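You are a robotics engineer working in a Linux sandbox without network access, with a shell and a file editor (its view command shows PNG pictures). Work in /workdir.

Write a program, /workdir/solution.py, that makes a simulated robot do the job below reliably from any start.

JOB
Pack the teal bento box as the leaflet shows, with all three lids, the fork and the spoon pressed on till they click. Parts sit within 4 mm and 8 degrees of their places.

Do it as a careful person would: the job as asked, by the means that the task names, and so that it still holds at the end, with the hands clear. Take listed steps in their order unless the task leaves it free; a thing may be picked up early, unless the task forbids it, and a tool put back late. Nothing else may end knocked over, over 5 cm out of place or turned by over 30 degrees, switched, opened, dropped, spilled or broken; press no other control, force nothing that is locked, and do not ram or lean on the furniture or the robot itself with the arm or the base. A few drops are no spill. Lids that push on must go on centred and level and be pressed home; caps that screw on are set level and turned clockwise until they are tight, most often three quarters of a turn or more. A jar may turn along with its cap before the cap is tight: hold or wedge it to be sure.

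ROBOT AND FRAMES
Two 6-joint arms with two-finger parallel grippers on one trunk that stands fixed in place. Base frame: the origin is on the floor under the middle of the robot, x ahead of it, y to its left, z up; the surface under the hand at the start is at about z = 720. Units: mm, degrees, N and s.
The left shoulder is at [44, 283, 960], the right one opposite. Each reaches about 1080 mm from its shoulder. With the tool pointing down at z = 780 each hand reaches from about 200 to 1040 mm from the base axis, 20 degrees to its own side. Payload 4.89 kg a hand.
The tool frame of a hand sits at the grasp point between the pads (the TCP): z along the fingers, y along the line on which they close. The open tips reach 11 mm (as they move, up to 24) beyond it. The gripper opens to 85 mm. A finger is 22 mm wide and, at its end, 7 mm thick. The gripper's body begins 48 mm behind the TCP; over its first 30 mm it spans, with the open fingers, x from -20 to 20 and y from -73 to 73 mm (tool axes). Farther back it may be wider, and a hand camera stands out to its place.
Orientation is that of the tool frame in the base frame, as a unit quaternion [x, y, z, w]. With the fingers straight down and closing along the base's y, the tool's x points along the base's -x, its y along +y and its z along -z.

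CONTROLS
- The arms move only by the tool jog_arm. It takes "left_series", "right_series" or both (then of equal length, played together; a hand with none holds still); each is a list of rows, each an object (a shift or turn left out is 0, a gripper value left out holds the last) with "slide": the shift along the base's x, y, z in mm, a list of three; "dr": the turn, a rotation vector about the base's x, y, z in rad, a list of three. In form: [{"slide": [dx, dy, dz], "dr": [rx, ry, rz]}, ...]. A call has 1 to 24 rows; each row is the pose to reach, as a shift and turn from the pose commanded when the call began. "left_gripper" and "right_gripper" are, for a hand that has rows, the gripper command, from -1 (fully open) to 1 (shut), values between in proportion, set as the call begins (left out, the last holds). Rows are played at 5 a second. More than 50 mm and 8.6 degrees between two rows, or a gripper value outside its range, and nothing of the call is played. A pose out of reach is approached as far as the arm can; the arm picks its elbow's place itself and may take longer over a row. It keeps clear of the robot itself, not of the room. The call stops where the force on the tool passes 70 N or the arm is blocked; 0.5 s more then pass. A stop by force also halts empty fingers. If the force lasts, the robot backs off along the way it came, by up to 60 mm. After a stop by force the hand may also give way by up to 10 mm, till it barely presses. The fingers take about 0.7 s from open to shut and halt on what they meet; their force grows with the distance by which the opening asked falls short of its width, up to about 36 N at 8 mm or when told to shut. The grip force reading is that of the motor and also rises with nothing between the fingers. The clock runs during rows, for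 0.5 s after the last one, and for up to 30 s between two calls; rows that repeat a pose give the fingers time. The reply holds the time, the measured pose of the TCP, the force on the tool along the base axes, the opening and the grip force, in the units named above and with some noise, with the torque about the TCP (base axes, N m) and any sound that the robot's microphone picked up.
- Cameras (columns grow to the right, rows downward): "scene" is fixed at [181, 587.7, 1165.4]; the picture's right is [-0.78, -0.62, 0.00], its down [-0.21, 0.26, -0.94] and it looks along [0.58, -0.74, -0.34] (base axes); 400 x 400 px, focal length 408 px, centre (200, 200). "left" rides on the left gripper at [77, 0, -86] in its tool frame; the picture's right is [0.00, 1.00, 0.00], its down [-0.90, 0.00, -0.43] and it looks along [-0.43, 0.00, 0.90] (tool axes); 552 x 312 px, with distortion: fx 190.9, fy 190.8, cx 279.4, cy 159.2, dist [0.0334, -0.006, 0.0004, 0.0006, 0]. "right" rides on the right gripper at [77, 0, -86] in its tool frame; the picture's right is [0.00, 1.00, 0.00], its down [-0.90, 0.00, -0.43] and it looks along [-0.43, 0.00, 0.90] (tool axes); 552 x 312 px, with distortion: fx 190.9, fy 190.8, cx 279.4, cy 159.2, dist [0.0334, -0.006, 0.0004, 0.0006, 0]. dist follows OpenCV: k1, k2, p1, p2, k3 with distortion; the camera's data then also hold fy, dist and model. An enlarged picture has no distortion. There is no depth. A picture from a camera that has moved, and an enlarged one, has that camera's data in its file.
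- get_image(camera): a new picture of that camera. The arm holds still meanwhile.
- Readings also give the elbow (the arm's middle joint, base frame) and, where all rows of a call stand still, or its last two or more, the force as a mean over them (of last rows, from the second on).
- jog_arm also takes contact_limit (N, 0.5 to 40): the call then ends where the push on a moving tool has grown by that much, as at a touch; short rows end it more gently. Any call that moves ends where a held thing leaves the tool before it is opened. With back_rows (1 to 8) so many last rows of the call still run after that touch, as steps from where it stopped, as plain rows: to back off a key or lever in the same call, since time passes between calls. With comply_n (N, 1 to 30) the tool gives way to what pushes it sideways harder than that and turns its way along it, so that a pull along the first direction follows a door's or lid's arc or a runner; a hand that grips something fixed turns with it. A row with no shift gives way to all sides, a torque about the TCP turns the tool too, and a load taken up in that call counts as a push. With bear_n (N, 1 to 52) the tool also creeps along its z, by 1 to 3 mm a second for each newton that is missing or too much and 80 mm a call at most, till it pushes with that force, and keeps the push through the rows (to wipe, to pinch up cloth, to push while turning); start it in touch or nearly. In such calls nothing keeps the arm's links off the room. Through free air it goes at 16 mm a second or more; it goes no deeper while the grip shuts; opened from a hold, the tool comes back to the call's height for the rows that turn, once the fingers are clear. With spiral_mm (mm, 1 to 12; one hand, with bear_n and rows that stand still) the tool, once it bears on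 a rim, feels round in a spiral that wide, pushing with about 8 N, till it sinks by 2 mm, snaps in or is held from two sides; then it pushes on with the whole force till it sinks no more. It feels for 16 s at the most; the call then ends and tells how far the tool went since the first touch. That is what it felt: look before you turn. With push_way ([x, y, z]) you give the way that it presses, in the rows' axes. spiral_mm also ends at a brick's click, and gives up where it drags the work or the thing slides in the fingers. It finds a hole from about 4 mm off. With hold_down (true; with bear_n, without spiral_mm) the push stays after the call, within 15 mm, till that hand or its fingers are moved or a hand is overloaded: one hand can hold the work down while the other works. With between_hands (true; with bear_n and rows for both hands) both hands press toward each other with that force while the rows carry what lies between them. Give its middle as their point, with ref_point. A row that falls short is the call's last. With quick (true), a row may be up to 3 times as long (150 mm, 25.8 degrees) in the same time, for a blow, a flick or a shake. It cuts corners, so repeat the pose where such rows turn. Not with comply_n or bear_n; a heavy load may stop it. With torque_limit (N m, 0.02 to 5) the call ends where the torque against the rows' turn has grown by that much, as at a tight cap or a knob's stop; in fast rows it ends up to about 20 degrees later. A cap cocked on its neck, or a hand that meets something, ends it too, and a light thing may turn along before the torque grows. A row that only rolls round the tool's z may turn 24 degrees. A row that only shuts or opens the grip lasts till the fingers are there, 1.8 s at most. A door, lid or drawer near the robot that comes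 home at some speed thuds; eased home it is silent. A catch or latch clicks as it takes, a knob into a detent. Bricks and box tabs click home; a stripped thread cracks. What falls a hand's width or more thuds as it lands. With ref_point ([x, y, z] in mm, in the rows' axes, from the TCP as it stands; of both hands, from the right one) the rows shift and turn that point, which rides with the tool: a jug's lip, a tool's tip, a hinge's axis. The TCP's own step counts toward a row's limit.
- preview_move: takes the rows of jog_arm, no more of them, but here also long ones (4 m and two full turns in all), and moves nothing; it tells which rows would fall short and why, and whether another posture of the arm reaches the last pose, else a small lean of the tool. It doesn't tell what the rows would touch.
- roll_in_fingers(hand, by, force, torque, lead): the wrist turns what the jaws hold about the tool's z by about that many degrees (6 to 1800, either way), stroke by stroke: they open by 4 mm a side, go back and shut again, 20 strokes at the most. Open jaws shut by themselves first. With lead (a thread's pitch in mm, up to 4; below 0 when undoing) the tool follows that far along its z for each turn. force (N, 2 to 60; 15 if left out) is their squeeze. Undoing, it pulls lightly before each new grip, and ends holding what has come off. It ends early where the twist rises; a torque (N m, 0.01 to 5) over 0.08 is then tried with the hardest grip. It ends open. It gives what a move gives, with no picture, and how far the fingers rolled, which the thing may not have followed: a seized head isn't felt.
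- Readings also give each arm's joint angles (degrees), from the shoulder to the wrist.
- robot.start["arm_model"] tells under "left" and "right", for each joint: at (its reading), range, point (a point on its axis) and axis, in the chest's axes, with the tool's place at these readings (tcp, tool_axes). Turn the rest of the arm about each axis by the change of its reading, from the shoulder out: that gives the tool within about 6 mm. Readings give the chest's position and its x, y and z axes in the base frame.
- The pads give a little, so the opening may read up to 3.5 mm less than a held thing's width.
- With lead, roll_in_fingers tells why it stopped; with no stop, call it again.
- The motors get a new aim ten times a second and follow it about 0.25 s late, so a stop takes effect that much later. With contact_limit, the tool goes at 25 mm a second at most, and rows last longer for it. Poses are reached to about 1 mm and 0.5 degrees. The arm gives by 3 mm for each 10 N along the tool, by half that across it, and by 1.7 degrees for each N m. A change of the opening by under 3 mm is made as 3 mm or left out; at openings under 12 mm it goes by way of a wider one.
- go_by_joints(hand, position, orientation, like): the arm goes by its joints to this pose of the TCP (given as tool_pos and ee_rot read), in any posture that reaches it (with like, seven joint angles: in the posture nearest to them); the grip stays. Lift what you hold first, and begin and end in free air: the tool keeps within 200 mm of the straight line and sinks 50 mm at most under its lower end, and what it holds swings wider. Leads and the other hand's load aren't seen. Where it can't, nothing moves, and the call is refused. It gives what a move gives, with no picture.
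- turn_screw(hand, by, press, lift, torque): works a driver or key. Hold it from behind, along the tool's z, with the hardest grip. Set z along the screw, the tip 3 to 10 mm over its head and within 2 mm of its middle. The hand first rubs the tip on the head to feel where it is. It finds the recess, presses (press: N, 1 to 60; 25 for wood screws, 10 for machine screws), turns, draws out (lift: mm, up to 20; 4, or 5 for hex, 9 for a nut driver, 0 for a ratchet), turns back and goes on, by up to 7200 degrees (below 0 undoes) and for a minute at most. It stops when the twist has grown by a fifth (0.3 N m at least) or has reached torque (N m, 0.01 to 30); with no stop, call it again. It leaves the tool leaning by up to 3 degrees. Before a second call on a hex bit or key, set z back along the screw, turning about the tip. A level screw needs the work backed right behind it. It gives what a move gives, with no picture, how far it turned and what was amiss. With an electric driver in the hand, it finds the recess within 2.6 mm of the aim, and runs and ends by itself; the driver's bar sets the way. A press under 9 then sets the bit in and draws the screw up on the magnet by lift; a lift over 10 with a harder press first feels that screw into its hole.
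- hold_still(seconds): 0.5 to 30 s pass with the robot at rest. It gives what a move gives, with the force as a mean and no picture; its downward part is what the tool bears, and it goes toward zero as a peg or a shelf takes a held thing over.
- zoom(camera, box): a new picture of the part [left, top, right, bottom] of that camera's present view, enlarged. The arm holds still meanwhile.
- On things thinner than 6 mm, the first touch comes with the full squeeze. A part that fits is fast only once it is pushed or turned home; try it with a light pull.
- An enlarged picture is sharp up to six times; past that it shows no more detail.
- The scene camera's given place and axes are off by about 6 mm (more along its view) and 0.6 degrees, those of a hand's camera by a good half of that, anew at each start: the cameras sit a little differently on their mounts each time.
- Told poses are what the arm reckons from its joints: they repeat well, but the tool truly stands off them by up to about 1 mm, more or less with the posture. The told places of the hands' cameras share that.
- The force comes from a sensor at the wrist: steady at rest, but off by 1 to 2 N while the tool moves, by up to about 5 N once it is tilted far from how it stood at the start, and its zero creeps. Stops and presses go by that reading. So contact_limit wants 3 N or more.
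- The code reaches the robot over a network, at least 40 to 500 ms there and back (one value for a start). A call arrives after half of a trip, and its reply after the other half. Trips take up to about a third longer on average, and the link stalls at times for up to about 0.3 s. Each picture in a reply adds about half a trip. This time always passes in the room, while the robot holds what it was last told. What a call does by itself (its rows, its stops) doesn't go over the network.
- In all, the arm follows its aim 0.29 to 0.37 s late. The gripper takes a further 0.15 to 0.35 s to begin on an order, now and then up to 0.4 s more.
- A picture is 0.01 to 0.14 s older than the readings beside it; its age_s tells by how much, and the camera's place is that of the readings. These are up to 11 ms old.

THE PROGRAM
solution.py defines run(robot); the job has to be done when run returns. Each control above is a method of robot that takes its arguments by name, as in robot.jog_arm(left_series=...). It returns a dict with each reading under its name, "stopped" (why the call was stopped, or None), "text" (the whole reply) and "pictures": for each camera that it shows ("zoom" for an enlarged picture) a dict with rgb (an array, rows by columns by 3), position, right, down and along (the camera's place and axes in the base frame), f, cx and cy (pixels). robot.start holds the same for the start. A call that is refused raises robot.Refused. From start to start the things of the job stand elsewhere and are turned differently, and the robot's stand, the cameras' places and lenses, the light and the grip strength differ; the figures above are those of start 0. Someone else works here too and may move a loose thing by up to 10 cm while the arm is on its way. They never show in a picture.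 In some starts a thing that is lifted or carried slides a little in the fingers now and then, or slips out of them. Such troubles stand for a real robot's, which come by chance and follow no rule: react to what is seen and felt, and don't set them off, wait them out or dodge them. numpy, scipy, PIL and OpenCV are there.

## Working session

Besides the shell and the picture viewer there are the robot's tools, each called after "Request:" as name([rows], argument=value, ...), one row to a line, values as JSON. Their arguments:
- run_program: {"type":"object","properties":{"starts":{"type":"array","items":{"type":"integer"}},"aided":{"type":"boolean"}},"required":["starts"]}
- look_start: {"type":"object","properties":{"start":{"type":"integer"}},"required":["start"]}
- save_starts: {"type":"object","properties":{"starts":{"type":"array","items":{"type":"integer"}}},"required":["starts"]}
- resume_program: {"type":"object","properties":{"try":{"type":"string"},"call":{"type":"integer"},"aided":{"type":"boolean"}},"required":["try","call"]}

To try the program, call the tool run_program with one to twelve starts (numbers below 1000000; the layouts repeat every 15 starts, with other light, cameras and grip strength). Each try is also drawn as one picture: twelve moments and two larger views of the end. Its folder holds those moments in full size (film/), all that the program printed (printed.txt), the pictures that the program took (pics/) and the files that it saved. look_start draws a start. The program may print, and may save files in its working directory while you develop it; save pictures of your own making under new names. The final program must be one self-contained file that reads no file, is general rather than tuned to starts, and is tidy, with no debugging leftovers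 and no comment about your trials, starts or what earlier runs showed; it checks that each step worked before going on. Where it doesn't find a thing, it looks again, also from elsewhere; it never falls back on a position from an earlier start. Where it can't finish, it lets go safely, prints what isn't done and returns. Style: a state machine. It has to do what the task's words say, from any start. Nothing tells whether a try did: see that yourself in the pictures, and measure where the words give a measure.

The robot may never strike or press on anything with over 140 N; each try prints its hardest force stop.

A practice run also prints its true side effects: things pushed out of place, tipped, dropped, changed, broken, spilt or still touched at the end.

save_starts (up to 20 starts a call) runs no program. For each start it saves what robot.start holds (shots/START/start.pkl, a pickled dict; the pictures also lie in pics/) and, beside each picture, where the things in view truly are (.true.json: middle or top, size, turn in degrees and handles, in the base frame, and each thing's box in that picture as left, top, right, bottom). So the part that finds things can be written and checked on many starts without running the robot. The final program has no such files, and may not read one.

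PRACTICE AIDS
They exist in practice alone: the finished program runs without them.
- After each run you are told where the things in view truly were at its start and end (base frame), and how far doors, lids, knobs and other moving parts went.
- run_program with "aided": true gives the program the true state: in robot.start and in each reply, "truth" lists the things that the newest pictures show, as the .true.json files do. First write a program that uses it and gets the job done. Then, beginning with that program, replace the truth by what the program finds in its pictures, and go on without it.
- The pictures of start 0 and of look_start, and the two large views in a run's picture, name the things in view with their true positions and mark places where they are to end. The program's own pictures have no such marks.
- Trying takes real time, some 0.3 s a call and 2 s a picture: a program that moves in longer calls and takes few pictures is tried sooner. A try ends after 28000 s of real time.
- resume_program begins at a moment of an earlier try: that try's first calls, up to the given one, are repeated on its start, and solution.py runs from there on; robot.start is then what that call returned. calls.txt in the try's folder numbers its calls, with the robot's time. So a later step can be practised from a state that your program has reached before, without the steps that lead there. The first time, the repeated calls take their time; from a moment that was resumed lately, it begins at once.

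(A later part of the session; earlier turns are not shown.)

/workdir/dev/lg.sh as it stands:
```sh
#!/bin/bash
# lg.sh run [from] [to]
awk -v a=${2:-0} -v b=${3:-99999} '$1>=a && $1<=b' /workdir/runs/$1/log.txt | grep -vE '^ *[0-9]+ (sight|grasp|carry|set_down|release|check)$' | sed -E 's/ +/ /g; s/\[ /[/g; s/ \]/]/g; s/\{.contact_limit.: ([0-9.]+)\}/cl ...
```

Request:
run_program(starts=[15,16,17,18,19,20,21,24], aided=true)

```text
start 15: the program ran to its end; ended at 232 s after 109 calls; force stops 0; side effects: bento divider1 is still touched; picture: runs/020_start15/film.png
truly, at the start (base frame, mm): green box divider middle [817.0, 215.0, 747.0], turned -90.0 degrees; green box divider middle [817.0, 180.0, 747.0], turned -90.0 degrees; tofu spread pot middle [937.0, 151.0, 739.0], turned 167.0 degrees; pepper spread pot middle [895.0, 61.0, 743.0], turned -179.0 degrees; green broccoli cup middle [699.0, 211.0, 747.0], turned -168.0 degrees; yellow carrot cup middle [817.0, -12.0, 747.0], turned -21.0 degrees; pinwheel wrap middle [652.0, 137.0, 742.0], turned 86.0 degrees; red food pick middle [606.0, -187.0, 735.0], turned 97.0 degrees; pinwheel wrap middle [631.0, 55.0, 742.0], turned 63.0 degrees; red food pick middle [699.0, 17.0, 735.0], turned 34.0 degrees; blue ice pack middle [664.0, -265.0, 738.0], turned -104.0 degrees; purple pot lid middle [795.0, 101.0, 734.0], turned -39.0 degrees; purple pot lid middle [622.0, -41.0, 734.0], turned -10.0 degrees; green bento lid middle [825.0, -448.0, 746.0], turned 83.0 degrees; orange lunch fork middle [697.0, -456.0, 741.0], turned -90.0 degrees; pink lunch spoon middle [637.0, -456.0, 741.0], turned -90.0 degrees
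truly, at the end (base frame, mm): green box divider middle [817.0, 215.0, 747.0], turned -90.0 degrees; green box divider middle [799.0, -218.0, 774.0], turned -90.0 degrees; tofu spread pot middle [937.0, 151.0, 739.0], turned 167.0 degrees; pepper spread pot middle [895.0, 61.0, 743.0], turned -179.0 degrees; green broccoli cup middle [699.0, 211.0, 747.0], turned -168.0 degrees; yellow carrot cup middle [817.0, -12.0, 747.0], turned -21.0 degrees; pinwheel wrap middle [652.0, 137.0, 742.0], turned 86.0 degrees; red food pick middle [606.0, -185.0, 735.0], turned 97.0 degrees; pinwheel wrap middle [631.0, 55.0, 742.0], turned 63.0 degrees; red food pick middle [700.0, 18.0, 735.0], turned 34.0 degrees; blue ice pack middle [664.0, -265.0, 738.0], turned -104.0 degrees; purple pot lid middle [795.0, 101.0, 734.0], turned -39.0 degrees; purple pot lid middle [622.0, -41.0, 734.0], turned -10.0 degrees; green bento lid middle [825.0, -448.0, 746.0], turned 83.0 degrees; orange lunch fork middle [697.0, -456.0, 741.0], turned -90.0 degrees; pink lunch spoon middle [637.0, -456.0, 741.0], turned -90.0 degrees
Trouble: the divider did not enter its seat
Trouble: the divider did not enter its seat
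Trouble: the divider did not enter its seat
Trouble: the divider did not enter its seat
Trouble: the divider did not enter its seat
Trouble: the divider did not enter its seat
Not done: right divider, left divider, pepper pot, tofu pot, pepper pot's lid, tofu pot's lid, carrot cup, broccoli cup, back wrap, front wrap, back wrap's pick, front wrap's pick, big lid, ice pack, fork, spoon

start 16: the program crashed; ended at 945 s after 387 calls; force stops 0; side effects: none; picture: runs/020_start16/film.png
truly, at the start (base frame, mm): green box divider middle [867.0, 265.0, 747.0], turned -90.0 degrees; green box divider middle [867.0, 230.0, 747.0], turned -90.0 degrees; tofu spread pot middle [986.0, 177.0, 739.0], turned 94.0 degrees; pepper spread pot middle [936.0, 46.0, 743.0], turned 36.0 degrees; green broccoli cup middle [863.0, 158.0, 747.0], turned -81.0 degrees; yellow carrot cup middle [664.0, 218.0, 747.0], turned -14.0 degrees; pinwheel wrap middle [652.0, -99.0, 742.0], turned 2.0 degrees; red food pick middle [769.0, 103.0, 735.0], turned 91.0 degrees; pinwheel wrap middle [822.0, 83.0, 742.0], turned 77.0 degrees; red food pick middle [835.0, 37.0, 735.0], turned -84.0 degrees; blue ice pack middle [674.0, -224.0, 738.0], turned 32.0 degrees; purple pot lid middle [744.0, 191.0, 734.0], turned 78.0 degrees; purple pot lid middle [650.0, 43.0, 734.0], turned 167.0 degrees; green bento lid middle [901.0, -455.0, 746.0], turned -88.0 degrees; orange lunch fork middle [747.0, -406.0, 741.0], turned -90.0 degrees; pink lunch spoon middle [687.0, -406.0, 741.0], turned -90.0 degrees
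truly, at the end (base frame, mm): green box divider middle [848.0, -93.0, 751.0], turned -90.0 degrees; green box divider middle [847.0, -167.0, 751.0], turned -90.0 degrees; tofu spread pot middle [812.0, -204.0, 747.0], turned 120.0 degrees; pepper spread pot middle [886.0, -205.0, 747.0], turned -21.0 degrees; green broccoli cup middle [810.0, -130.0, 751.0], turned -174.0 degrees; yellow carrot cup middle [885.0, -131.0, 751.0], turned -98.0 degrees; pinwheel wrap middle [884.0, -56.0, 746.0], turned 44.0 degrees; red food pick middle [884.0, -56.0, 755.0], turned 70.0 degrees; pinwheel wrap middle [810.0, -54.0, 746.0], turned 76.0 degrees; red food pick middle [811.0, -54.0, 755.0], turned 106.0 degrees; blue ice pack middle [674.0, -224.0, 738.0], turned 32.0 degrees; purple pot lid middle [812.0, -204.0, 760.0], turned -149.0 degrees; purple pot lid middle [886.0, -205.0, 760.0], turned 85.0 degrees; green bento lid middle [901.0, -455.0, 746.0], turned -88.0 degrees; orange lunch fork middle [747.0, -406.0, 741.0], turned -90.0 degrees; pink lunch spoon middle [687.0, -406.0, 741.0], turned -90.0 degrees
  return _methods._mean(a, axis=axis, dtype=dtype,
  ret = ret.dtype.type(ret / rcount)
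Traceback (most recent call last):
  File "solution.py", line 1970, in run
    try: _run(spy)
         ~~~~^^^^^
  File "solution.py", line 1881, in run
    Packer(robot).run()
    ~~~~~~~~~~~~~~~~~^^
  File "solution.py", line 1484, in run
    state = state()
  File "solution.py", line 1943, in g
    try: nxt=f(self)
             ~^^^^^^
  File "solution.py", line 1624, in examine
    found = search_pose(thing.kind, thing.middle, views, Terrain(self.hand.box, others), self.levels())
  File "solution.py", line 1937, in search_pose
    return _search(kind,spot,views,terrain,levels)
  File "solution.py", line 1290, in search_pose
    fits = [measure(kind, start, views, terrain, levels, 4.0) for start in starts]
            ~~~~~~~^^^^^^^^^^^^^^^^^^^^^^^^^^^^^^^^^^^^^^^^^^
  File "solution.py", line 1926, in g
    try: r=f(*a,**k)
           ~^^^^^^^^
  File "solution.py", line 1154, in measure
    level = fit_from(levelled(kind, pose), reach, 4, 0)
  File "solution.py", line 1152, in fit_from
    return fit(kind.outline, start, views, (reach, reach, rise, tilt, tilt, 10), reach, terrain)
  File "solution.py", line 1917, in fit
    r=_fit(outline,pose,views,spread,reach,*a,**k)
  File "solution.py", line 457, in fit
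    found = [find_edges(outline, moved(values), view, span, terrain) for view in views]
             ~~~~~~~~~~^^^^^^^^^^^^^^^^^^^^^^^^^^^^^^^^^^^^^^^^^^^^^
  File "solution.py", line 393, in find_edges
    offsets = np.arange(-math.ceil(span) - 3, math.ceil(span) + 3.1, 0.5)
                         ~~~~~~~~~^^^^^^
ValueError: cannot convert float NaN to integer

start 17: the program ran to its end; ended at 991 s after 469 calls; force stops 0; side effects: none; picture: runs/020_start17/film.png
truly, at the start (base frame, mm): green box divider middle [817.0, 365.0, 747.0], turned -90.0 degrees; green box divider middle [817.0, 330.0, 747.0], turned -90.0 degrees; tofu spread pot middle [714.0, 245.0, 743.0], turned -101.0 degrees; pepper spread pot middle [909.0, 161.0, 743.0], turned -14.0 degrees; green broccoli cup middle [835.0, 238.0, 747.0], turned -147.0 degrees; yellow carrot cup middle [797.0, 165.0, 747.0], turned -90.0 degrees; pinwheel wrap middle [611.0, 295.0, 742.0], turned -12.0 degrees; red food pick middle [706.0, 318.0, 735.0], turned 95.0 degrees; pinwheel wrap middle [706.0, 128.0, 742.0], turned -155.0 degrees; red food pick middle [778.0, -164.0, 735.0], turned 107.0 degrees; blue ice pack middle [607.0, -122.0, 738.0], turned 71.0 degrees; purple pot lid middle [914.0, 252.0, 734.0], turned 177.0 degrees; purple pot lid middle [609.0, 108.0, 734.0], turned 92.0 degrees; green bento lid middle [848.0, -373.0, 746.0], turned 95.0 degrees; orange lunch fork middle [697.0, -306.0, 741.0], turned -90.0 degrees; pink lunch spoon middle [637.0, -306.0, 741.0], turned -90.0 degrees
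truly, at the end (base frame, mm): green box divider middle [795.0, 7.0, 751.0], turned -90.0 degrees; green box divider middle [796.0, -67.0, 751.0], turned -90.0 degrees; tofu spread pot middle [761.0, -105.0, 747.0], turned -146.0 degrees; pepper spread pot middle [835.0, -104.0, 747.0], turned -60.0 degrees; green broccoli cup middle [761.0, -30.0, 751.0], turned 171.0 degrees; yellow carrot cup middle [834.0, -30.0, 751.0], turned -137.0 degrees; pinwheel wrap middle [834.0, 45.0, 746.0], turned 52.0 degrees; red food pick middle [834.0, 45.0, 755.0], turned 104.0 degrees; pinwheel wrap middle [761.0, 45.0, 746.0], turned -152.0 degrees; red food pick middle [761.0, 45.0, 755.0], turned 106.0 degrees; blue ice pack middle [607.0, -122.0, 738.0], turned 71.0 degrees; purple pot lid middle [761.0, -105.0, 760.0], turned 154.0 degrees; purple pot lid middle [835.0, -104.0, 760.0], turned -118.0 degrees; green bento lid middle [848.0, -373.0, 746.0], turned 95.0 degrees; orange lunch fork middle [697.0, -306.0, 741.0], turned -90.0 degrees; pink lunch spoon middle [637.0, -306.0, 741.0], turned -90.0 degrees
Trouble: stopped in row 10 (left hand): the held thing left the tool; the commanded pose is now the measured one
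Not done: pepper pot, tofu pot, pepper pot's lid, tofu pot's lid, big lid, ice pack, fork, spoon

start 18: the program ran to its end; ended at 965 s after 474 calls; force stops 0; side effects: none; picture: runs/020_start18/film.png
truly, at the start (base frame, mm): green box divider middle [817.0, 315.0, 747.0], turned -90.0 degrees; green box divider middle [817.0, 280.0, 747.0], turned -90.0 degrees; tofu spread pot middle [935.0, 203.0, 739.0], turned 64.0 degrees; pepper spread pot middle [877.0, 115.0, 743.0], turned -90.0 degrees; green broccoli cup middle [790.0, 229.0, 747.0], turned -61.0 degrees; yellow carrot cup middle [653.0, 279.0, 747.0], turned 172.0 degrees; pinwheel wrap middle [708.0, 134.0, 742.0], turned 92.0 degrees; red food pick middle [817.0, 121.0, 735.0], turned -127.0 degrees; pinwheel wrap middle [581.0, 254.0, 739.0], turned 21.0 degrees; red food pick middle [790.0, 61.0, 735.0], turned 173.0 degrees; blue ice pack middle [614.0, -195.0, 738.0], turned 57.0 degrees; purple pot lid middle [586.0, -45.0, 732.0], turned -91.0 degrees; purple pot lid middle [616.0, 93.0, 734.0], turned -103.0 degrees; green bento lid middle [829.0, -360.0, 746.0], turned -90.0 degrees; orange lunch fork middle [697.0, -356.0, 741.0], turned -90.0 degrees; pink lunch spoon middle [637.0, -356.0, 741.0], turned -90.0 degrees
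truly, at the end (base frame, mm): green box divider middle [798.0, -43.0, 751.0], turned -90.0 degrees; green box divider middle [796.0, -117.0, 751.0], turned -90.0 degrees; tofu spread pot middle [761.0, -155.0, 747.0], turned -32.0 degrees; pepper spread pot middle [835.0, -155.0, 747.0], turned -137.0 degrees; green broccoli cup middle [760.0, -80.0, 751.0], turned -73.0 degrees; yellow carrot cup middle [835.0, -81.0, 751.0], turned 79.0 degrees; pinwheel wrap middle [833.0, -6.0, 746.0], turned 109.0 degrees; red food pick middle [832.0, -5.0, 755.0], turned 103.0 degrees; pinwheel wrap middle [762.0, -6.0, 746.0], turned 41.0 degrees; red food pick middle [762.0, -6.0, 755.0], turned 75.0 degrees; blue ice pack middle [614.0, -195.0, 738.0], turned 57.0 degrees; purple pot lid middle [761.0, -155.0, 760.0], turned -103.0 degrees; purple pot lid middle [835.0, -155.0, 760.0], turned -25.0 degrees; green bento lid middle [829.0, -360.0, 746.0], turned -90.0 degrees; orange lunch fork middle [697.0, -356.0, 741.0], turned -90.0 degrees; pink lunch spoon middle [637.0, -356.0, 741.0], turned -90.0 degrees
Trouble: stopped in row 1 (left hand): the held thing left the tool; the commanded pose is now the measured one
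Trouble: the pick met something on its way down
Trouble: the pick met something on its way down
Trouble: the pick did not enter its seat
Not done: pepper pot, tofu pot, pepper pot's lid, tofu pot's lid, big lid, ice pack, fork, spoon

start 19: the program ran to its end; ended at 914 s after 467 calls; force stops 0; side effects: none; picture: runs/020_start19/film.png
truly, at the start (base frame, mm): green box divider middle [867.0, 365.0, 747.0], turned -90.0 degrees; green box divider middle [867.0, 330.0, 747.0], turned -90.0 degrees; tofu spread pot middle [741.0, 289.0, 743.0], turned -5.0 degrees; pepper spread pot middle [944.0, 221.0, 743.0], turned 32.0 degrees; green broccoli cup middle [860.0, 250.0, 747.0], turned 16.0 degrees; yellow carrot cup middle [847.0, 165.0, 747.0], turned -90.0 degrees; pinwheel wrap middle [652.0, 268.0, 742.0], turned -55.0 degrees; red food pick middle [729.0, 54.0, 735.0], turned 175.0 degrees; pinwheel wrap middle [777.0, 141.0, 742.0], turned -127.0 degrees; red food pick middle [647.0, -156.0, 735.0], turned -92.0 degrees; blue ice pack middle [627.0, -31.0, 735.0], turned -95.0 degrees; purple pot lid middle [731.0, 365.0, 734.0], turned -25.0 degrees; purple pot lid middle [663.0, 113.0, 734.0], turned 123.0 degrees; green bento lid middle [879.0, -310.0, 746.0], turned -90.0 degrees; orange lunch fork middle [747.0, -306.0, 741.0], turned -90.0 degrees; pink lunch spoon middle [687.0, -306.0, 741.0], turned -90.0 degrees
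truly, at the end (base frame, mm): green box divider middle [848.0, 7.0, 751.0], turned -90.0 degrees; green box divider middle [848.0, -67.0, 751.0], turned -90.0 degrees; tofu spread pot middle [812.0, -106.0, 747.0], turned -35.0 degrees; pepper spread pot middle [885.0, -105.0, 747.0], turned -35.0 degrees; green broccoli cup middle [810.0, -30.0, 751.0], turned -24.0 degrees; yellow carrot cup middle [884.0, -31.0, 751.0], turned -120.0 degrees; pinwheel wrap middle [810.0, 46.0, 746.0], turned -107.0 degrees; red food pick middle [810.0, 46.0, 755.0], turned 107.0 degrees; pinwheel wrap middle [885.0, 46.0, 746.0], turned 170.0 degrees; red food pick middle [885.0, 46.0, 755.0], turned -43.0 degrees; blue ice pack middle [626.0, -31.0, 735.0], turned -95.0 degrees; purple pot lid middle [812.0, -106.0, 760.0], turned -79.0 degrees; purple pot lid middle [885.0, -105.0, 760.0], turned 148.0 degrees; green bento lid middle [879.0, -310.0, 746.0], turned -90.0 degrees; orange lunch fork middle [747.0, -306.0, 741.0], turned -90.0 degrees; pink lunch spoon middle [687.0, -306.0, 741.0], turned -90.0 degrees
Not done: pepper pot, tofu pot, pepper pot's lid, tofu pot's lid, big lid, ice pack, fork, spoon

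start 20: the program ran to its end; ended at 808 s after 379 calls; force stops 0; side effects: bento pick1 is still touched; picture: runs/020_start20/film.png
truly, at the start (base frame, mm): green box divider middle [917.0, 315.0, 747.0], turned -90.0 degrees; green box divider middle [917.0, 280.0, 747.0], turned -90.0 degrees; tofu spread pot middle [1016.0, 196.0, 743.0], turned 151.0 degrees; pepper spread pot middle [977.0, 115.0, 743.0], turned -90.0 degrees; green broccoli cup middle [923.0, 202.0, 747.0], turned 116.0 degrees; yellow carrot cup middle [862.0, 88.0, 747.0], turned -123.0 degrees; pinwheel wrap middle [725.0, 266.0, 742.0], turned -12.0 degrees; red food pick middle [808.0, 98.0, 735.0], turned -87.0 degrees; pinwheel wrap middle [697.0, -41.0, 742.0], turned 25.0 degrees; red food pick middle [781.0, -110.0, 735.0], turned -2.0 degrees; blue ice pack middle [716.0, -160.0, 738.0], turned 173.0 degrees; purple pot lid middle [801.0, 224.0, 734.0], turned 3.0 degrees; purple pot lid middle [759.0, 40.0, 734.0], turned 151.0 degrees; green bento lid middle [929.0, -360.0, 746.0], turned -90.0 degrees; orange lunch fork middle [797.0, -356.0, 741.0], turned -90.0 degrees; pink lunch spoon middle [737.0, -356.0, 741.0], turned -90.0 degrees
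truly, at the end (base frame, mm): green box divider middle [836.0, 31.0, 751.0], turned -70.0 degrees; green box divider middle [810.0, 100.0, 751.0], turned -70.0 degrees; tofu spread pot middle [815.0, -17.0, 747.0], turned 145.0 degrees; pepper spread pot middle [885.0, 8.0, 747.0], turned -42.0 degrees; green broccoli cup middle [789.0, 53.0, 751.0], turned 88.0 degrees; yellow carrot cup middle [858.0, 78.0, 751.0], turned -103.0 degrees; pinwheel wrap middle [763.0, 123.0, 746.0], turned -20.0 degrees; red food pick middle [831.0, 149.0, 755.0], turned 83.0 degrees; pinwheel wrap middle [831.0, 149.0, 746.0], turned 90.0 degrees; red food pick middle [719.0, 139.0, 797.0], turned 4.0 degrees; blue ice pack middle [716.0, -160.0, 738.0], turned 173.0 degrees; purple pot lid middle [815.0, -17.0, 760.0], turned -67.0 degrees; purple pot lid middle [885.0, 8.0, 760.0], turned -168.0 degrees; green bento lid middle [929.0, -360.0, 746.0], turned -90.0 degrees; orange lunch fork middle [797.0, -356.0, 741.0], turned -90.0 degrees; pink lunch spoon middle [737.0, -356.0, 741.0], turned -90.0 degrees
Trouble: the pick met something on its way down
Trouble: the pick met something on its way down
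Trouble: the pick met something on its way down
Trouble: the pick met something on its way down
Trouble: the pick met something on its way down
Trouble: the pick met something on its way down
Not done: front wrap's pick, big lid, ice pack, fork, spoon

start 21: the program ran to its end; ended at 1104 s after 559 calls; force stops 0; side effects: bento wrap0 broken; picture: runs/020_start21/film.png
truly, at the start (base frame, mm): green box divider middle [917.0, 215.0, 747.0], turned -90.0 degrees; green box divider middle [917.0, 180.0, 747.0], turned -90.0 degrees; tofu spread pot middle [675.0, 141.0, 739.0], turned -138.0 degrees; pepper spread pot middle [817.0, -4.0, 743.0], turned 139.0 degrees; green broccoli cup middle [882.0, 75.0, 747.0], turned -76.0 degrees; yellow carrot cup middle [763.0, 193.0, 747.0], turned 20.0 degrees; pinwheel wrap middle [893.0, -12.0, 742.0], turned -22.0 degrees; red food pick middle [919.0, -321.0, 735.0], turned 115.0 degrees; pinwheel wrap middle [702.0, -138.0, 742.0], turned -95.0 degrees; red food pick middle [753.0, 102.0, 735.0], turned 10.0 degrees; blue ice pack middle [746.0, -270.0, 738.0], turned -54.0 degrees; purple pot lid middle [998.0, 39.0, 734.0], turned 92.0 degrees; purple pot lid middle [678.0, -23.0, 731.0], turned -84.0 degrees; green bento lid middle [924.0, -518.0, 746.0], turned -99.0 degrees; orange lunch fork middle [797.0, -456.0, 741.0], turned -90.0 degrees; pink lunch spoon middle [737.0, -456.0, 741.0], turned -90.0 degrees
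truly, at the end (base frame, mm): green box divider middle [899.0, -143.0, 751.0], turned -90.0 degrees; green box divider middle [899.0, -217.0, 751.0], turned -90.0 degrees; tofu spread pot middle [862.0, -255.0, 747.0], turned 137.0 degrees; pepper spread pot middle [936.0, -255.0, 747.0], turned 165.0 degrees; green broccoli cup middle [860.0, -180.0, 751.0], turned 28.0 degrees; yellow carrot cup middle [934.0, -180.0, 751.0], turned 22.0 degrees; pinwheel wrap middle [860.0, -105.0, 746.0], turned 19.0 degrees; red food pick middle [859.0, -105.0, 755.0], turned 46.0 degrees; pinwheel wrap middle [935.0, -105.0, 746.0], turned -22.0 degrees; red food pick middle [934.0, -105.0, 755.0], turned 105.0 degrees; blue ice pack middle [746.0, -270.0, 738.0], turned -54.0 degrees; purple pot lid middle [862.0, -255.0, 760.0], turned 122.0 degrees; purple pot lid middle [936.0, -255.0, 760.0], turned 37.0 degrees; green bento lid middle [924.0, -518.0, 746.0], turned -99.0 degrees; orange lunch fork middle [797.0, -456.0, 741.0], turned -90.0 degrees; pink lunch spoon middle [737.0, -456.0, 741.0], turned -90.0 degrees
Trouble: stopped in row 3 (right hand): the held thing left the tool; the commanded pose is now the measured one
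Trouble: stopped in row 3 (right hand): the held thing left the tool; the commanded pose is now the measured one
Not done: pepper pot, tofu pot, pepper pot's lid, tofu pot's lid, big lid, ice pack, fork, spoon

start 24: the program ran to its end; ended at 893 s after 439 calls; force stops 0; side effects: bento top1 is still touched; picture: runs/020_start24/film.png
truly, at the start (base frame, mm): green box divider middle [917.0, 365.0, 747.0], turned -90.0 degrees; green box divider middle [917.0, 330.0, 747.0], turned -90.0 degrees; tofu spread pot middle [1015.0, 264.0, 743.0], turned -62.0 degrees; pepper spread pot middle [1001.0, 178.0, 743.0], turned 75.0 degrees; green broccoli cup middle [897.0, 260.0, 747.0], turned -90.0 degrees; yellow carrot cup middle [908.0, 144.0, 747.0], turned -161.0 degrees; pinwheel wrap middle [817.0, 260.0, 742.0], turned -90.0 degrees; red food pick middle [692.0, 144.0, 735.0], turned 82.0 degrees; pinwheel wrap middle [825.0, 148.0, 742.0], turned -137.0 degrees; red food pick middle [693.0, 97.0, 735.0], turned 102.0 degrees; blue ice pack middle [696.0, -21.0, 738.0], turned -98.0 degrees; purple pot lid middle [743.0, 269.0, 734.0], turned -104.0 degrees; purple pot lid middle [800.0, 397.0, 732.0], turned 94.0 degrees; green bento lid middle [970.0, -387.0, 746.0], turned -34.0 degrees; orange lunch fork middle [797.0, -306.0, 741.0], turned -90.0 degrees; pink lunch spoon middle [737.0, -306.0, 741.0], turned -90.0 degrees
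truly, at the end (base frame, mm): green box divider middle [845.0, 69.0, 751.0], turned -90.0 degrees; green box divider middle [846.0, 144.0, 751.0], turned -90.0 degrees; tofu spread pot middle [744.0, 127.0, 799.0], turned -103.0 degrees; pepper spread pot middle [883.0, 32.0, 747.0], turned 38.0 degrees; green broccoli cup middle [808.0, 108.0, 751.0], turned -177.0 degrees; yellow carrot cup middle [882.0, 106.0, 751.0], turned 165.0 degrees; pinwheel wrap middle [883.0, 181.0, 746.0], turned -179.0 degrees; red food pick middle [883.0, 182.0, 755.0], turned 78.0 degrees; pinwheel wrap middle [809.0, 183.0, 746.0], turned -174.0 degrees; red food pick middle [809.0, 183.0, 755.0], turned 105.0 degrees; blue ice pack middle [696.0, -21.0, 738.0], turned -98.0 degrees; purple pot lid middle [883.0, 32.0, 760.0], turned -102.0 degrees; purple pot lid middle [739.0, 124.0, 787.0], turned -161.0 degrees; green bento lid middle [970.0, -387.0, 746.0], turned -34.0 degrees; orange lunch fork middle [797.0, -306.0, 741.0], turned -90.0 degrees; pink lunch spoon middle [737.0, -306.0, 741.0], turned -90.0 degrees
Trouble: the hand fell short of its goal
Trouble: the hand fell short of its goal
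Trouble: the pot lid met something on its way down
Trouble: the pot lid met something on its way down
Trouble: the pot lid met something on its way down
Trouble: the pot lid met something on its way down
Not done: pepper pot, tofu pot, pepper pot's lid, tofu pot's lid, big lid, ice pack, fork, spoon
```

```bash
cd /workdir; dev/lg.sh 020_start20 0 40 | head -60; echo ....; dev/lg.sh 020_start24 0 40 | head -40
```

```text
 0 /workdir/runs/020_start20
 0 seek_box
 4 calibrate_cameras
 30 left [-1.4 -1.6 -5.7] [-0.1 -0. 0.5] [0.5] [896.3 -80.9 729.3] -0.2389402352195045
 30 right [-0.9 1.2 3.] [0.1 0.3 -0.5] [0.4] [896.7 -80. 729.3] 0.16050896021229993
 30 survey
....
 0 /workdir/runs/020_start24
 0 seek_box
 4 calibrate_cameras
 30 left [-0.8 -0.7 2.5] [-0.1 -0.3 0.3] [0.5] [896.7 -29.8 729.4] -0.28114904318900974
 30 right [0.9 -0.4 -4.6] [-0. 0.2 -0.3] [0.2] [896.5 -29.9 729.3] 0.2689341043081753
 30 survey
```

View /workdir/runs/020_start20/film.png

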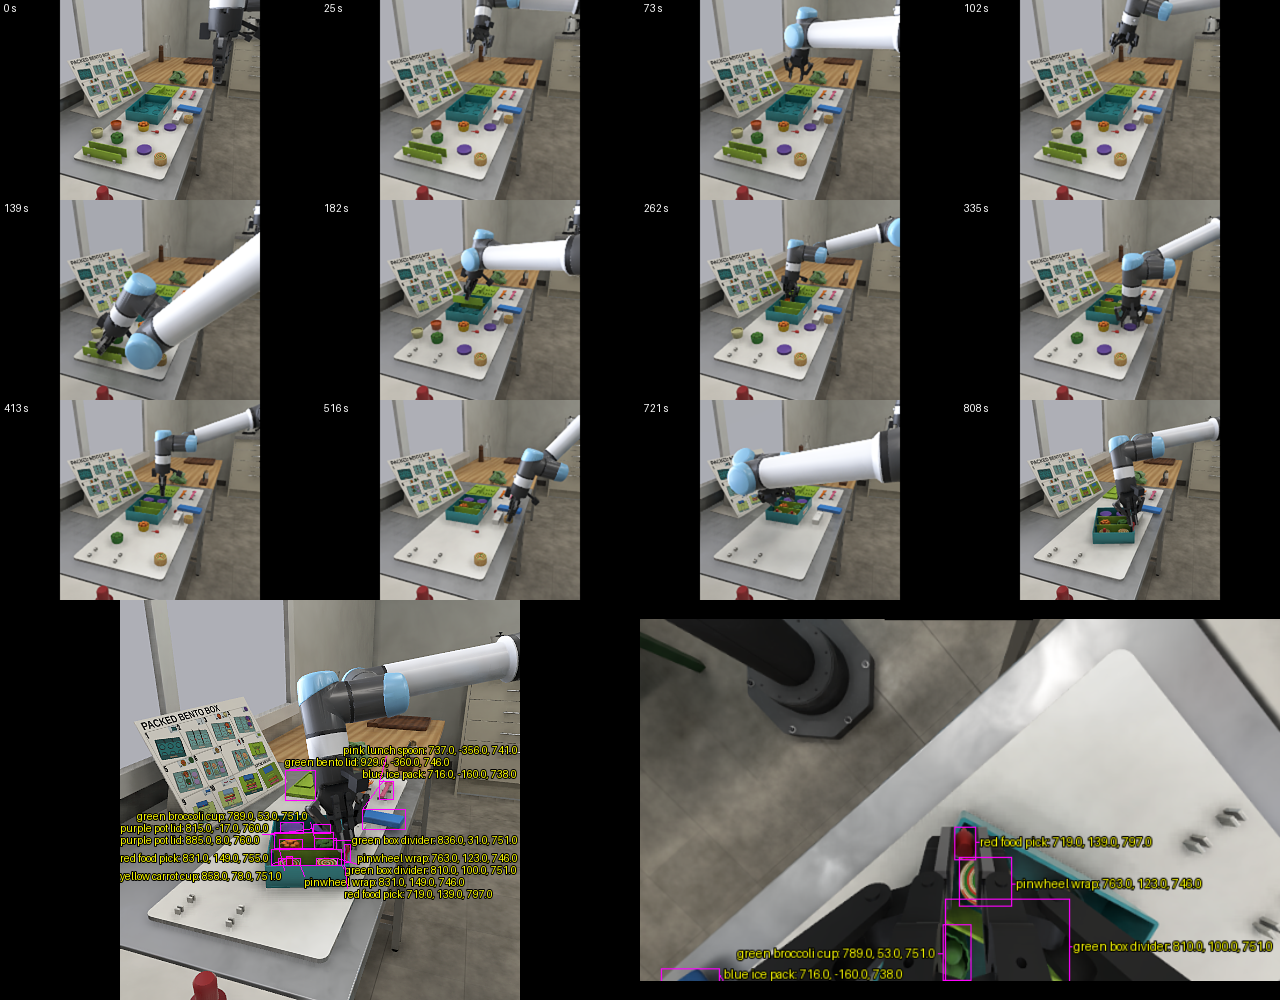

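```bash
cd /workdir; W=200 dev/lg.sh 020_start20 290 380 | head -90
```

```text
 290 r [908.8 -5.9 785.9] F [-0.6 0.2 1.7] w 30.4 0.1 
 291 r [908.1 -6.2 830.6] F [-0.7 0. 1.] w 30.4 0.0 
 291 left at [0.1 0.3 0.] rot [0. -0.1 -0.2]
 295 fit#212 measure [79, 80] m 65 66 23 22 66 *64 sh 0.62 [934.6 -3.5 737.5] lean 0.0 d [0.7 0.5 -8.] rot [-0. 0.1 -7.9]
 295 judged pick [1.1 -0. 0.] True -> choose
 295 cpu 4s
 295 ===== front wrap's pick try 1 R cost 21.0 staged w 35 room 2.1 tilt 0 0 [779.9 -109.6 736.2]
 299 fit#218 measure [81, 82] m 94 94 94 93 94 *94 sh 1.00 [779.4 -92.3 735.6] lean 90.0 d [-1. -0.2 -0.6] rot [-0.2 0. 0.3]
 301 r cl6 [783.9 -110. 752.9] F [0.7 0.4 0.3] w 41.2 0.1 
 302 r [783.9 -110. 753.] F [0.6 0.4 0.6] w 35.3 25.9 
 304 fit#219 measure_held [83] m *100 100 100 100 100 sh 0.74 [732.6 79.7 783.2] lean 90.1 d [0.2 -0.2 0.] rot [-0. 0. 0.]
 306 r cl6 [722.1 65. 755.8] F [0.7 0.4 0.3] w 35.3 25.3 
 307 r cl5 [722.2 64. 753.4] F [0.7 -0.1 0.5] w 35.3 25.6 
 308 r [722.3 64.1 753.6] F [0.7 -0.1 0.4] w 52.7 0.0 
 309 r [722.2 63.9 798.6] F [0.4 0.1 -0.2] w 52.7 0.0 
 309 left at [-0.4 -0.6 0.3] rot [-0.2 0.3 -0.5]
 313 fit#229 measure [84, 85] m 100 100 100 100 100 *100 sh 1.00 [731.7 79.9 735.6] lean 90.0 d [0.3 0.5 -0.3] rot [0.3 -0.3 0.1]
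 313 judged pick [158.6 -19.4 90.] False -> choose
 314 ===== front wrap's pick try 2 L cost 11.8 w 12.7 room 14.0 tilt 56 34 [719.9 67.8 735.7]
 317 l cl6 [703.8 52.3 752.9] F [-0.3 0.3 1.1] w 31.5 0.0 
 318 l [703.8 52.3 753.] F [-0.3 0. 1.3] w 12.4 25.0 
 321 fit#231 measure_held [86] m 25 *36 36 39 30 sh 0.58 [860.4 -5.6 776.1] lean 0.1 d [0.1 0. -0.8] rot [-0. 0. 0.]
 321 fit#235 WRAP [86] m 0.66 sh 0.49 [859.6 -5.5 733.3] lean 0.0 d [-0.7 0.3 -0.] rot [0. 0. -0.]
 323 l cl6 [843.1 -5.1 801.] F [-0.2 0.8 0.7] w 12.4 24.3 
 324 l cl5 [841.6 -5.3 785.8] F [-0.8 0.8 2.4] w 12.4 24.6 
 325 l [841.6 -5.2 785.7] F [0.1 0.8 0.6] w 29.2 0.1 
 326 l [841.5 -5.1 829.8] F [-0.4 0.7 -0.1] w 29.2 0.1 
 326 left at [-0.7 -0. 0.4] rot [0.1 0. -0.1]
 330 fit#240 measure [87, 88] m 44 49 13 29 *46 39 sh 0.65 [858.5 -5.4 739.1] lean 0.0 d [-0.4 0.1 -6.8] rot [-0.1 -0. -0.1]
 330 examine
 338 fit#242 measure [89, 90, 91, 92] m *54 57 58 59 54 0 sh 1.00 [859.4 -5.6 792.4] lean 180.0 d [-0.6 0.3 1.4] rot [-1.5 -1. -5.]
 338 fit#252 measure [89, 90, 91, 92] m 65 75 25 64 *68 64 sh 0.94 [859.4 -5.6 737.6] lean 0.0 d [0.1 -0.5 -18.5] rot [-1.4 -1.2 9.8]
 338 fit#259 measure [89, 90, 91, 92] m 68 71 71 73 72 *66 sh 0.94 [859.3 -5.6 737.3] lean 0.0 d [-2.7 -0.9 -6.7] rot [-1.4 6.8 -6.6]
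 338 fit#264 measure [89, 90, 91, 92] m 44 57 46 54 *53 0 sh 1.00 [859.4 -5.6 792.4] lean 180.0 d [1.4 0. 13.6] rot [-1.6 6.7 -3.1]
 338 cpu 4s
 338 examined pick judge [859.4 -5.6 774.9] lean 180 TRUE red food pick [860.0, -5.0, 755.0] 0 105.0
 338 judged pick [0.3 19.9 180.] False -> choose
 340 cpu 10s
 340 ===== front wrap's pick try 3 R cost 2.8 staged w 12.7 room 14.0 tilt 8 8 [859.2 -4.9 774.8]
 342 r cl6 [858. -6.4 786.3] F [0.5 -0.3 0.4] w 31.9 0.2 
 343 r [858. -6.5 786.4] F [0.2 -0.1 0.2] w 12.8 28.1 
 345 fit#270 measure_held [93] m 23 24 24 22 *59 sh 0.41 [716.5 136.3 805.5] lean 161.7 d [-3.6 -2.3 -6.6] rot [10.1 -15.7 0.]
 347 r cl6 [721.8 141.3 804.3] F [3.4 0.4 0.3] w 12.4 27.9 row 4 : 
 347 !! Blocked('the pick met something on its way down')
 347 recover
 349 -> carry pick
 351 fit#275 measure_held [94] m 11 45 53 59 *75 sh 0.33 [714.7 136.1 817.3] lean 171.0 d [-5. -3.3 5.5] rot [5.1 -8. -0.]
 353 r cl6 [725. 134.2 803.4] F [0.5 -1.3 1.2] w 12.4 28.6 row 3 : 
 353 !! Blocked('the pick met something on its way down')
 353 recover
 355 -> carry pick
 357 fit#278 measure_held [95] m 81 84 *97 100 100 sh 0.34 [718.3 140.1 813.4] lean 178.8 d [-0.5 0.4 1.5] rot [-0.9 -0.9 -0.]
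 359 r cl6 [727.5 134.7 802.5] F [1.2 -0.6 0.4] w 12.4 27.9 row 3 : 
 359 !! Blocked('the pick met something on its way down')
 359 recover
 361 -> carry pick
 363 fit#281 measure_held [96] m *100 100 100 100 100 sh 0.34 [719.1 139.7 812.] lean 179.9 d [0. -0. 0.] rot [-0. -0. 0.]
 365 r cl6 [724.6 134.1 803.5] F [0.6 -0.5 1.] w 12.4 28.0 row 3 : 
 365 !! Blocked('the pick met something on its way down')
 365 recover
 367 -> carry pick
 369 fit#286 measure_held [97] m *100 100 100 100 100 sh 0.34 [718.6 139.3 812.4] lean 179.9 d [0. -0. 0.] rot [-0. -0. 0.]
 371 r cl6 [725. 135. 803.3] F [1.4 -2.8 1.1] w 12.4 27.6 row 3 : 
 371 !! Blocked('the pick met something on its way down')
 371 recover
 373 -> carry pick
 375 fit#291 measure_held [98] m *97 97 100 100 100 sh 0.34 [719.2 138.9 812.1] lean 179.7 d [0. -0. -0.] rot [-0. -0. 0.]
 377 r cl6 [725.1 133.7 803.4] F [0.4 0.1 1.2] w 12.4 27.7 row 3 : 
 377 !! Blocked('the pick met something on its way down')
 377 recover
 379 -> put_aside pick
```

```bash
cd /workdir; W=220 dev/lg.sh 020_start24 345 440 | head -70
```

```text
 346 fit#257 measure [92, 93, 94, 95] m 55 56 58 58 *57 0 sh 1.00 [860.7 45.3 792.5] lean 180.0 d [0.3 -0.3 0.9] rot [-0.3 0.7 -0.9]
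 346 fit#264 measure [92, 93, 94, 95] m 59 73 33 38 73 *66 sh 0.91 [860.7 45.1 737.4] lean 0.0 d [-0.1 -0.6 -19.2] rot [-0.3 0.7 -0.9]
 346 fit#269 measure [92, 93, 94, 95] m 74 73 70 70 *75 64 sh 0.91 [860.7 45.2 738.3] lean 0.0 d [-5.2 -2.5 -6.] rot [-4.9 11.6 2.9]
 346 fit#275 measure [92, 93, 94, 95] m 54 59 45 51 *56 0 sh 1.00 [860.7 45.3 792.4] lean 180.0 d [1.9 0.3 13.9] rot [-4.8 11.6 2.7]
 346 fit#277 measure [92, 93, 94, 95] m *75 72 60 63 73 66 sh 0.91 [860.7 45.2 738.5] lean 0.0 d [2.4 7.7 -4.7] rot [17.4 -6.3 -2.9]
 346 fit#287 measure [92, 93, 94, 95] m 51 57 19 36 *57 0 sh 1.00 [860.7 45.3 792.4] lean 180.0 d [-1.1 -2.8 16.] rot [17.8 -5.1 4.6]
 346 cpu 5s
 346 examined pick judge [860.7 45.2 755.8] lean 0 TRUE red food pick [861.0, 45.0, 755.0] 0 105.0
 346 judged pick [0.9 0.7 0.] True -> choose
 346 inspect
 354 fit#289 DIVIDER [96, 97, 98, 99] m 0.98 sh 0.63 [896.8 -67.3 733.4] lean 0.0 d [0.3 -0.2 -0.] rot [0. 0. -0.1]
 354 fit#290 DIVIDER [96, 97, 98, 99] m 0.96 sh 0.50 [897.2 7. 733.4] lean 0.0 d [-0.4 0. -0.] rot [-0. -0. 0.1]
 354 fit#291 PEPPER_POT [96, 97, 98, 99] m 0.00 sh 0.60 [933. -105.2 733.4] lean 0.0 d [0. 0. 0.] rot [0. 0. 0.]
 354 fit#292 TOFU_POT [96, 97, 98, 99] m 0.00 sh 0.62 [859.8 -104. 733.4] lean 0.0 d [0. 0. 0.] rot [0. 0. 0.]
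 354 fit#293 CARROT_CUP [96, 97, 98, 99] m 0.83 sh 1.00 [933.4 -30.9 734.3] lean 0.4 d [0.1 -1.3 0.] rot [0. 0. 0.1]
 354 fit#294 BROCCOLI_CUP [96, 97, 98, 99] m 0.84 sh 0.81 [859.1 -29.1 733.9] lean 0.0 d [-0.6 0.3 0.] rot [-0. -0. -0.2]
 354 fit#295 WRAP [96, 97, 98, 99] m 0.99 sh 0.56 [935. 44.4 733.4] lean 0.0 d [0.3 -0.3 0.] rot [0. -0. -0.1]
 354 fit#296 WRAP [96, 97, 98, 99] m 0.99 sh 0.68 [861.2 45.7 733.4] lean 0.0 d [1.4 0.3 0.] rot [0. 0. 0.1]
 354 fit#297 PICK [96, 97, 98, 99] m 0.66 sh 0.91 [934.8 45.4 737.6] lean 0.0 d [-0.4 0.7 -0.] rot [-0. -0. -0.]
 354 fit#298 PICK [96, 97, 98, 99] m 0.74 sh 0.88 [861. 46.3 738.3] lean 0.0 d [0.4 1.2 0.] rot [-0. -0. 0.]
 354 undone ['pepper pot', 'tofu pot', "pepper pot's lid"]
 354 examine
 364 examined pepper pot survey [933.5 -105. 747.4] lean 0 TRUE pepper spread pot [936.0, -105.0, 747.0] 0 38.0
 364 survey
 382 found [('pot li', 861, -104, 760), ('pot li', 937, -103, 754), ('pepper', 797, -359, 744), ('tofu p', 1062, 151, 792)]
 382 examine
 391 fit#303 measure [112, 113, 114, 115] m 84 84 84 84 *85 10 sh 1.00 [861.3 -103.9 755.1] lean 0.0 d [2.4 -2.7 2.3] rot [-24.4 -18.2 -3.6]
 391 fit#309 measure [112, 113, 114, 115] m 43 43 53 60 *74 6 sh 1.00 [861.3 -104. 773.6] lean 180.0 d [-0.5 1.1 12.6] rot [-21.6 -21.5 12.3]
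 391 fit#315 measure [112, 113, 114, 115] m 84 84 84 85 *84 11 sh 1.00 [861.3 -103.9 755.1] lean 0.0 d [0.7 3.1 2.1] rot [29.2 -5.1 7.1]
 391 fit#321 measure [112, 113, 114, 115] m 43 50 57 57 *73 5 sh 1.00 [861.3 -103.9 773.6] lean 180.0 d [-0.3 -1.5 12.3] rot [29.2 -4.9 7.7]
 391 fit#327 measure [112, 113, 114, 115] m 84 84 84 84 *84 10 sh 1.00 [861.2 -103.9 755.1] lean 0.0 d [0.4 -3.5 2.8] rot [-29.5 -0.1 -13.7]
 391 fit#333 measure [112, 113, 114, 115] m 43 67 54 51 *73 5 sh 1.00 [861.3 -104. 773.6] lean 180.0 d [-0.1 1.1 13.] rot [-29.5 -0.3 -12.8]
 391 fit#339 measure [112, 113, 114, 115] m 84 84 84 85 *84 12 sh 1.00 [861.3 -103.9 755.1] lean 0.0 d [3.1 -1.3 1.9] rot [-13.2 -28.2 -8.1]
 391 fit#345 measure [112, 113, 114, 115] m 43 53 56 55 *73 5 sh 1.00 [861.3 -104. 773.6] lean 180.0 d [-1.4 0.4 12.2] rot [-10.9 -29.1 0.9]
 391 cpu 6s
 391 examined pot lid judge [861.2 -103.9 759.8] lean 0 TRUE purple pot lid [862.0, -104.0, 760.0] 0 -50.0
 391 judged pot lid False -> choose
 391 examine
 399 fit#347 measure [116, 117, 118, 119] m *87 86 86 87 86 10 sh 1.00 [935.5 -104.5 754.9] lean 0.0 d [-2.7 1.8 2.4] rot [16.4 25. -0.3]
 399 fit#357 measure [116, 117, 118, 119] m 50 57 57 62 *72 7 sh 1.00 [935.5 -104.5 773.4] lean 180.0 d [1.2 -0.7 12.7] rot [14.7 26. 7.]
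 399 fit#363 measure [116, 117, 118, 119] m 86 86 85 84 *87 10 sh 1.00 [935.5 -104.5 754.9] lean 0.0 d [1. 2.7 1.4] rot [24.9 -9.2 1.2]
 399 fit#369 measure [116, 117, 118, 119] m 49 56 57 58 *73 7 sh 1.00 [935.5 -104.5 773.3] lean 180.0 d [-0.5 -1.3 11.2] rot [24.2 -11. -6.8]
 399 fit#375 measure [116, 117, 118, 119] m 50 58 59 57 *72 7 sh 1.00 [935.5 -104.5 773.3] lean 180.0 d [0.4 -1.7 11.3] rot [28. 4.8 -2.8]
 399 fit#381 measure [116, 117, 118, 119] m 87 87 86 85 *87 10 sh 1.00 [935.5 -104.5 754.9] lean 0.0 d [-0.5 2.8 1.3] rot [27.8 6. 1.9]
 399 fit#387 measure [116, 117, 118, 119] m 86 86 87 87 *87 8 sh 1.00 [935.5 -104.5 754.9] lean 0.0 d [-2.6 -1.6 2.2] rot [-11.9 27.1 -6.3]
 399 fit#393 measure [116, 117, 118, 119] m 51 57 54 47 *72 8 sh 1.00 [935.5 -104.5 773.3] lean 180.0 d [1.6 0.5 12.3] rot [-10.9 27.5 -10.4]
 399 cpu 6s
 399 examined pot lid judge [935.5 -104.5 759.7] lean 0 TRUE purple pot lid [936.0, -105.0, 760.0] 0 -101.0
 399 judged pot lid False -> choose
 401 ===== pepper pot try 5 L cost 16.3 staged w 53.6 room 1.1 tilt 24 24 [860.8 -103.5 760.]
 405 fit#399 measure [120, 121] m 78 79 79 52 *79 4 sh 1.00 [861.4 -103.9 755.6] lean 0.0 d [0.6 -0.4 0.4] rot [-0. 0. -16.]
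 406 ===== pepper pot try 6 R cost 16.3 staged w 53.6 room 0.9 tilt 0 0 [861.9 -104.3 760.2]
 408 r cl6 [862.5 -104.4 777.3] F [-0.3 -0.1 -0.5] w 60.1 0.1 
 409 r [861.9 -104.8 777.3] F [-0.2 -1.8 2.8] w 52.7 33.9 
 410 !! Blocked('the hand fell short of its goal')
 410 recover
 412 -> carry pot lid
 413 !! Blocked('the hand fell short of its goal')
 413 recover
 415 -> carry pot lid
 417 fit#403 measure_held [122] m 0 14 *67 67 54 sh 0.73 [738.9 127.3 784.4] lean 36.0 d [0.1 0. 2.8] rot [-18.6 31.1 0.2]
 419 r cl6 [730.2 121.8 795.6] F [-0.8 -0.3 -2.1] w 52.5 32.9 row 3 : 
 419 !! Blocked('the pot lid met something on its way down')
 419 recover
 421 -> carry pot lid
 423 fit#406 measure_held [123] m *54 54 54 52 53 sh 0.73 [739.8 126.5 783.9] lean 0.4 d [-0. -0. -0.] rot [-0. 0. 0.]
 425 r cl6 [728.8 120.8 757.2] F [-1.1 1. -0.4] w 52.5 32.6 row 11 : 
 425 !! Blocked('the pot lid met something on its way down')
 425 recover
 427 -> carry pot lid
```

```bash
cd /workdir; W=200 dev/lg.sh 020_start15 48 110 | head -50
```

```text
 52 fit#5 measure [19, 20] m 88 96 96 96 87 *91 sh 0.74 [816.4 179.9 729.4] lean 0.0 d [-1.2 -1.6 0.6] rot [-1.3 0.1 -0.]
 54 r cl6 [810.5 179.7 774.6] F [-0.9 0.1 0.7] w 22.1 0.1 
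 55 r [810.5 179.7 774.6] F [-1.1 0.1 1.1] w 2.8 28.8 
 57 fit#6 measure_held [21] m *97 97 100 98 97 sh 0.48 [796.9 -217.1 789.5] lean 0.5 d [-0. -0. -0.] rot [0. -0. 0.]
 60 r cl6 [791.3 -219. 818.7] F [-0.7 0.8 1.] w 2.8 28.5 
 62 r cl8 [791.4 -216.9 782.4] F [-1. 0.4 1.9] w 2.8 28.9 row 21 : 
 62 !! Blocked('the divider did not enter its seat')
 62 recover
 64 -> carry divider
 66 fit#11 measure_held [22] m *93 93 98 100 98 sh 0.48 [797. -217.1 789.5] lean 0.4 d [-0. -0. -0.] rot [0. -0. 0.]
 69 r cl6 [791.1 -219. 818.4] F [-0.8 0.7 0.7] w 2.8 29.0 
 71 r cl8 [791.6 -217.2 782.5] F [-0.7 0.1 1.5] w 2.8 29.2 row 22 : 
 71 !! Blocked('the divider did not enter its seat')
 71 recover
 73 -> carry divider
 75 fit#16 measure_held [23] m *97 97 97 100 97 sh 0.48 [796.9 -216.8 789.8] lean 0.2 d [0. -0. -0.] rot [0. -0. 0.]
 78 r cl6 [791.5 -218. 818.3] F [-0.7 0.5 0.6] w 2.8 28.7 
 80 r cl8 [791.4 -216. 812.2] F [-1.9 1.1 0.8] w 3.2 28.9 row 7 : 
 80 !! Blocked('the divider did not enter its seat')
 80 recover
 82 -> carry divider
 84 fit#23 measure_held [24] m 71 82 *96 96 96 sh 0.44 [797.9 -217.1 788.5] lean 6.2 d [1.1 0. -1.2] rot [0.3 -6.4 0.2]
 87 r cl6 [793.8 -217.8 820.2] F [-0.7 0.2 0.6] w 2.8 28.8 
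 89 r cl8 [794.1 -217.3 786.2] F [-0.7 -0.1 1.5] w 3.2 28.4 row 20 : 
 89 !! Blocked('the divider did not enter its seat')
 89 recover
 91 -> carry divider
 93 fit#26 measure_held [25] m *96 98 96 98 96 sh 0.44 [796.8 -216.9 789.7] lean 0.3 d [0. 0.1 0.] rot [-0. 0. -0.]
 96 r cl6 [794.3 -215.8 820.2] F [-0.5 0.4 0.5] w 2.8 28.6 
 98 r cl8 [795.4 -216.2 786.5] F [-0.4 -0.3 1.4] w 2.8 29.3 row 20 : 
 98 !! Blocked('the divider did not enter its seat')
 98 recover
 100 -> carry divider
 102 fit#31 measure_held [26] m *96 98 96 98 96 sh 0.44 [797.1 -217. 790.] lean 0.1 d [0. 0. 0.] rot [-0. 0. -0.]
 105 r cl6 [795.9 -218.6 820.7] F [-0.8 0. 0.5] w 2.8 28.9 
 107 r cl8 [795.3 -217.6 786.7] F [0.2 0.5 1.6] w 2.8 28.4 row 20 : 
 107 !! Blocked('the divider did not enter its seat')
 107 recover
 109 -> put_aside divider
```

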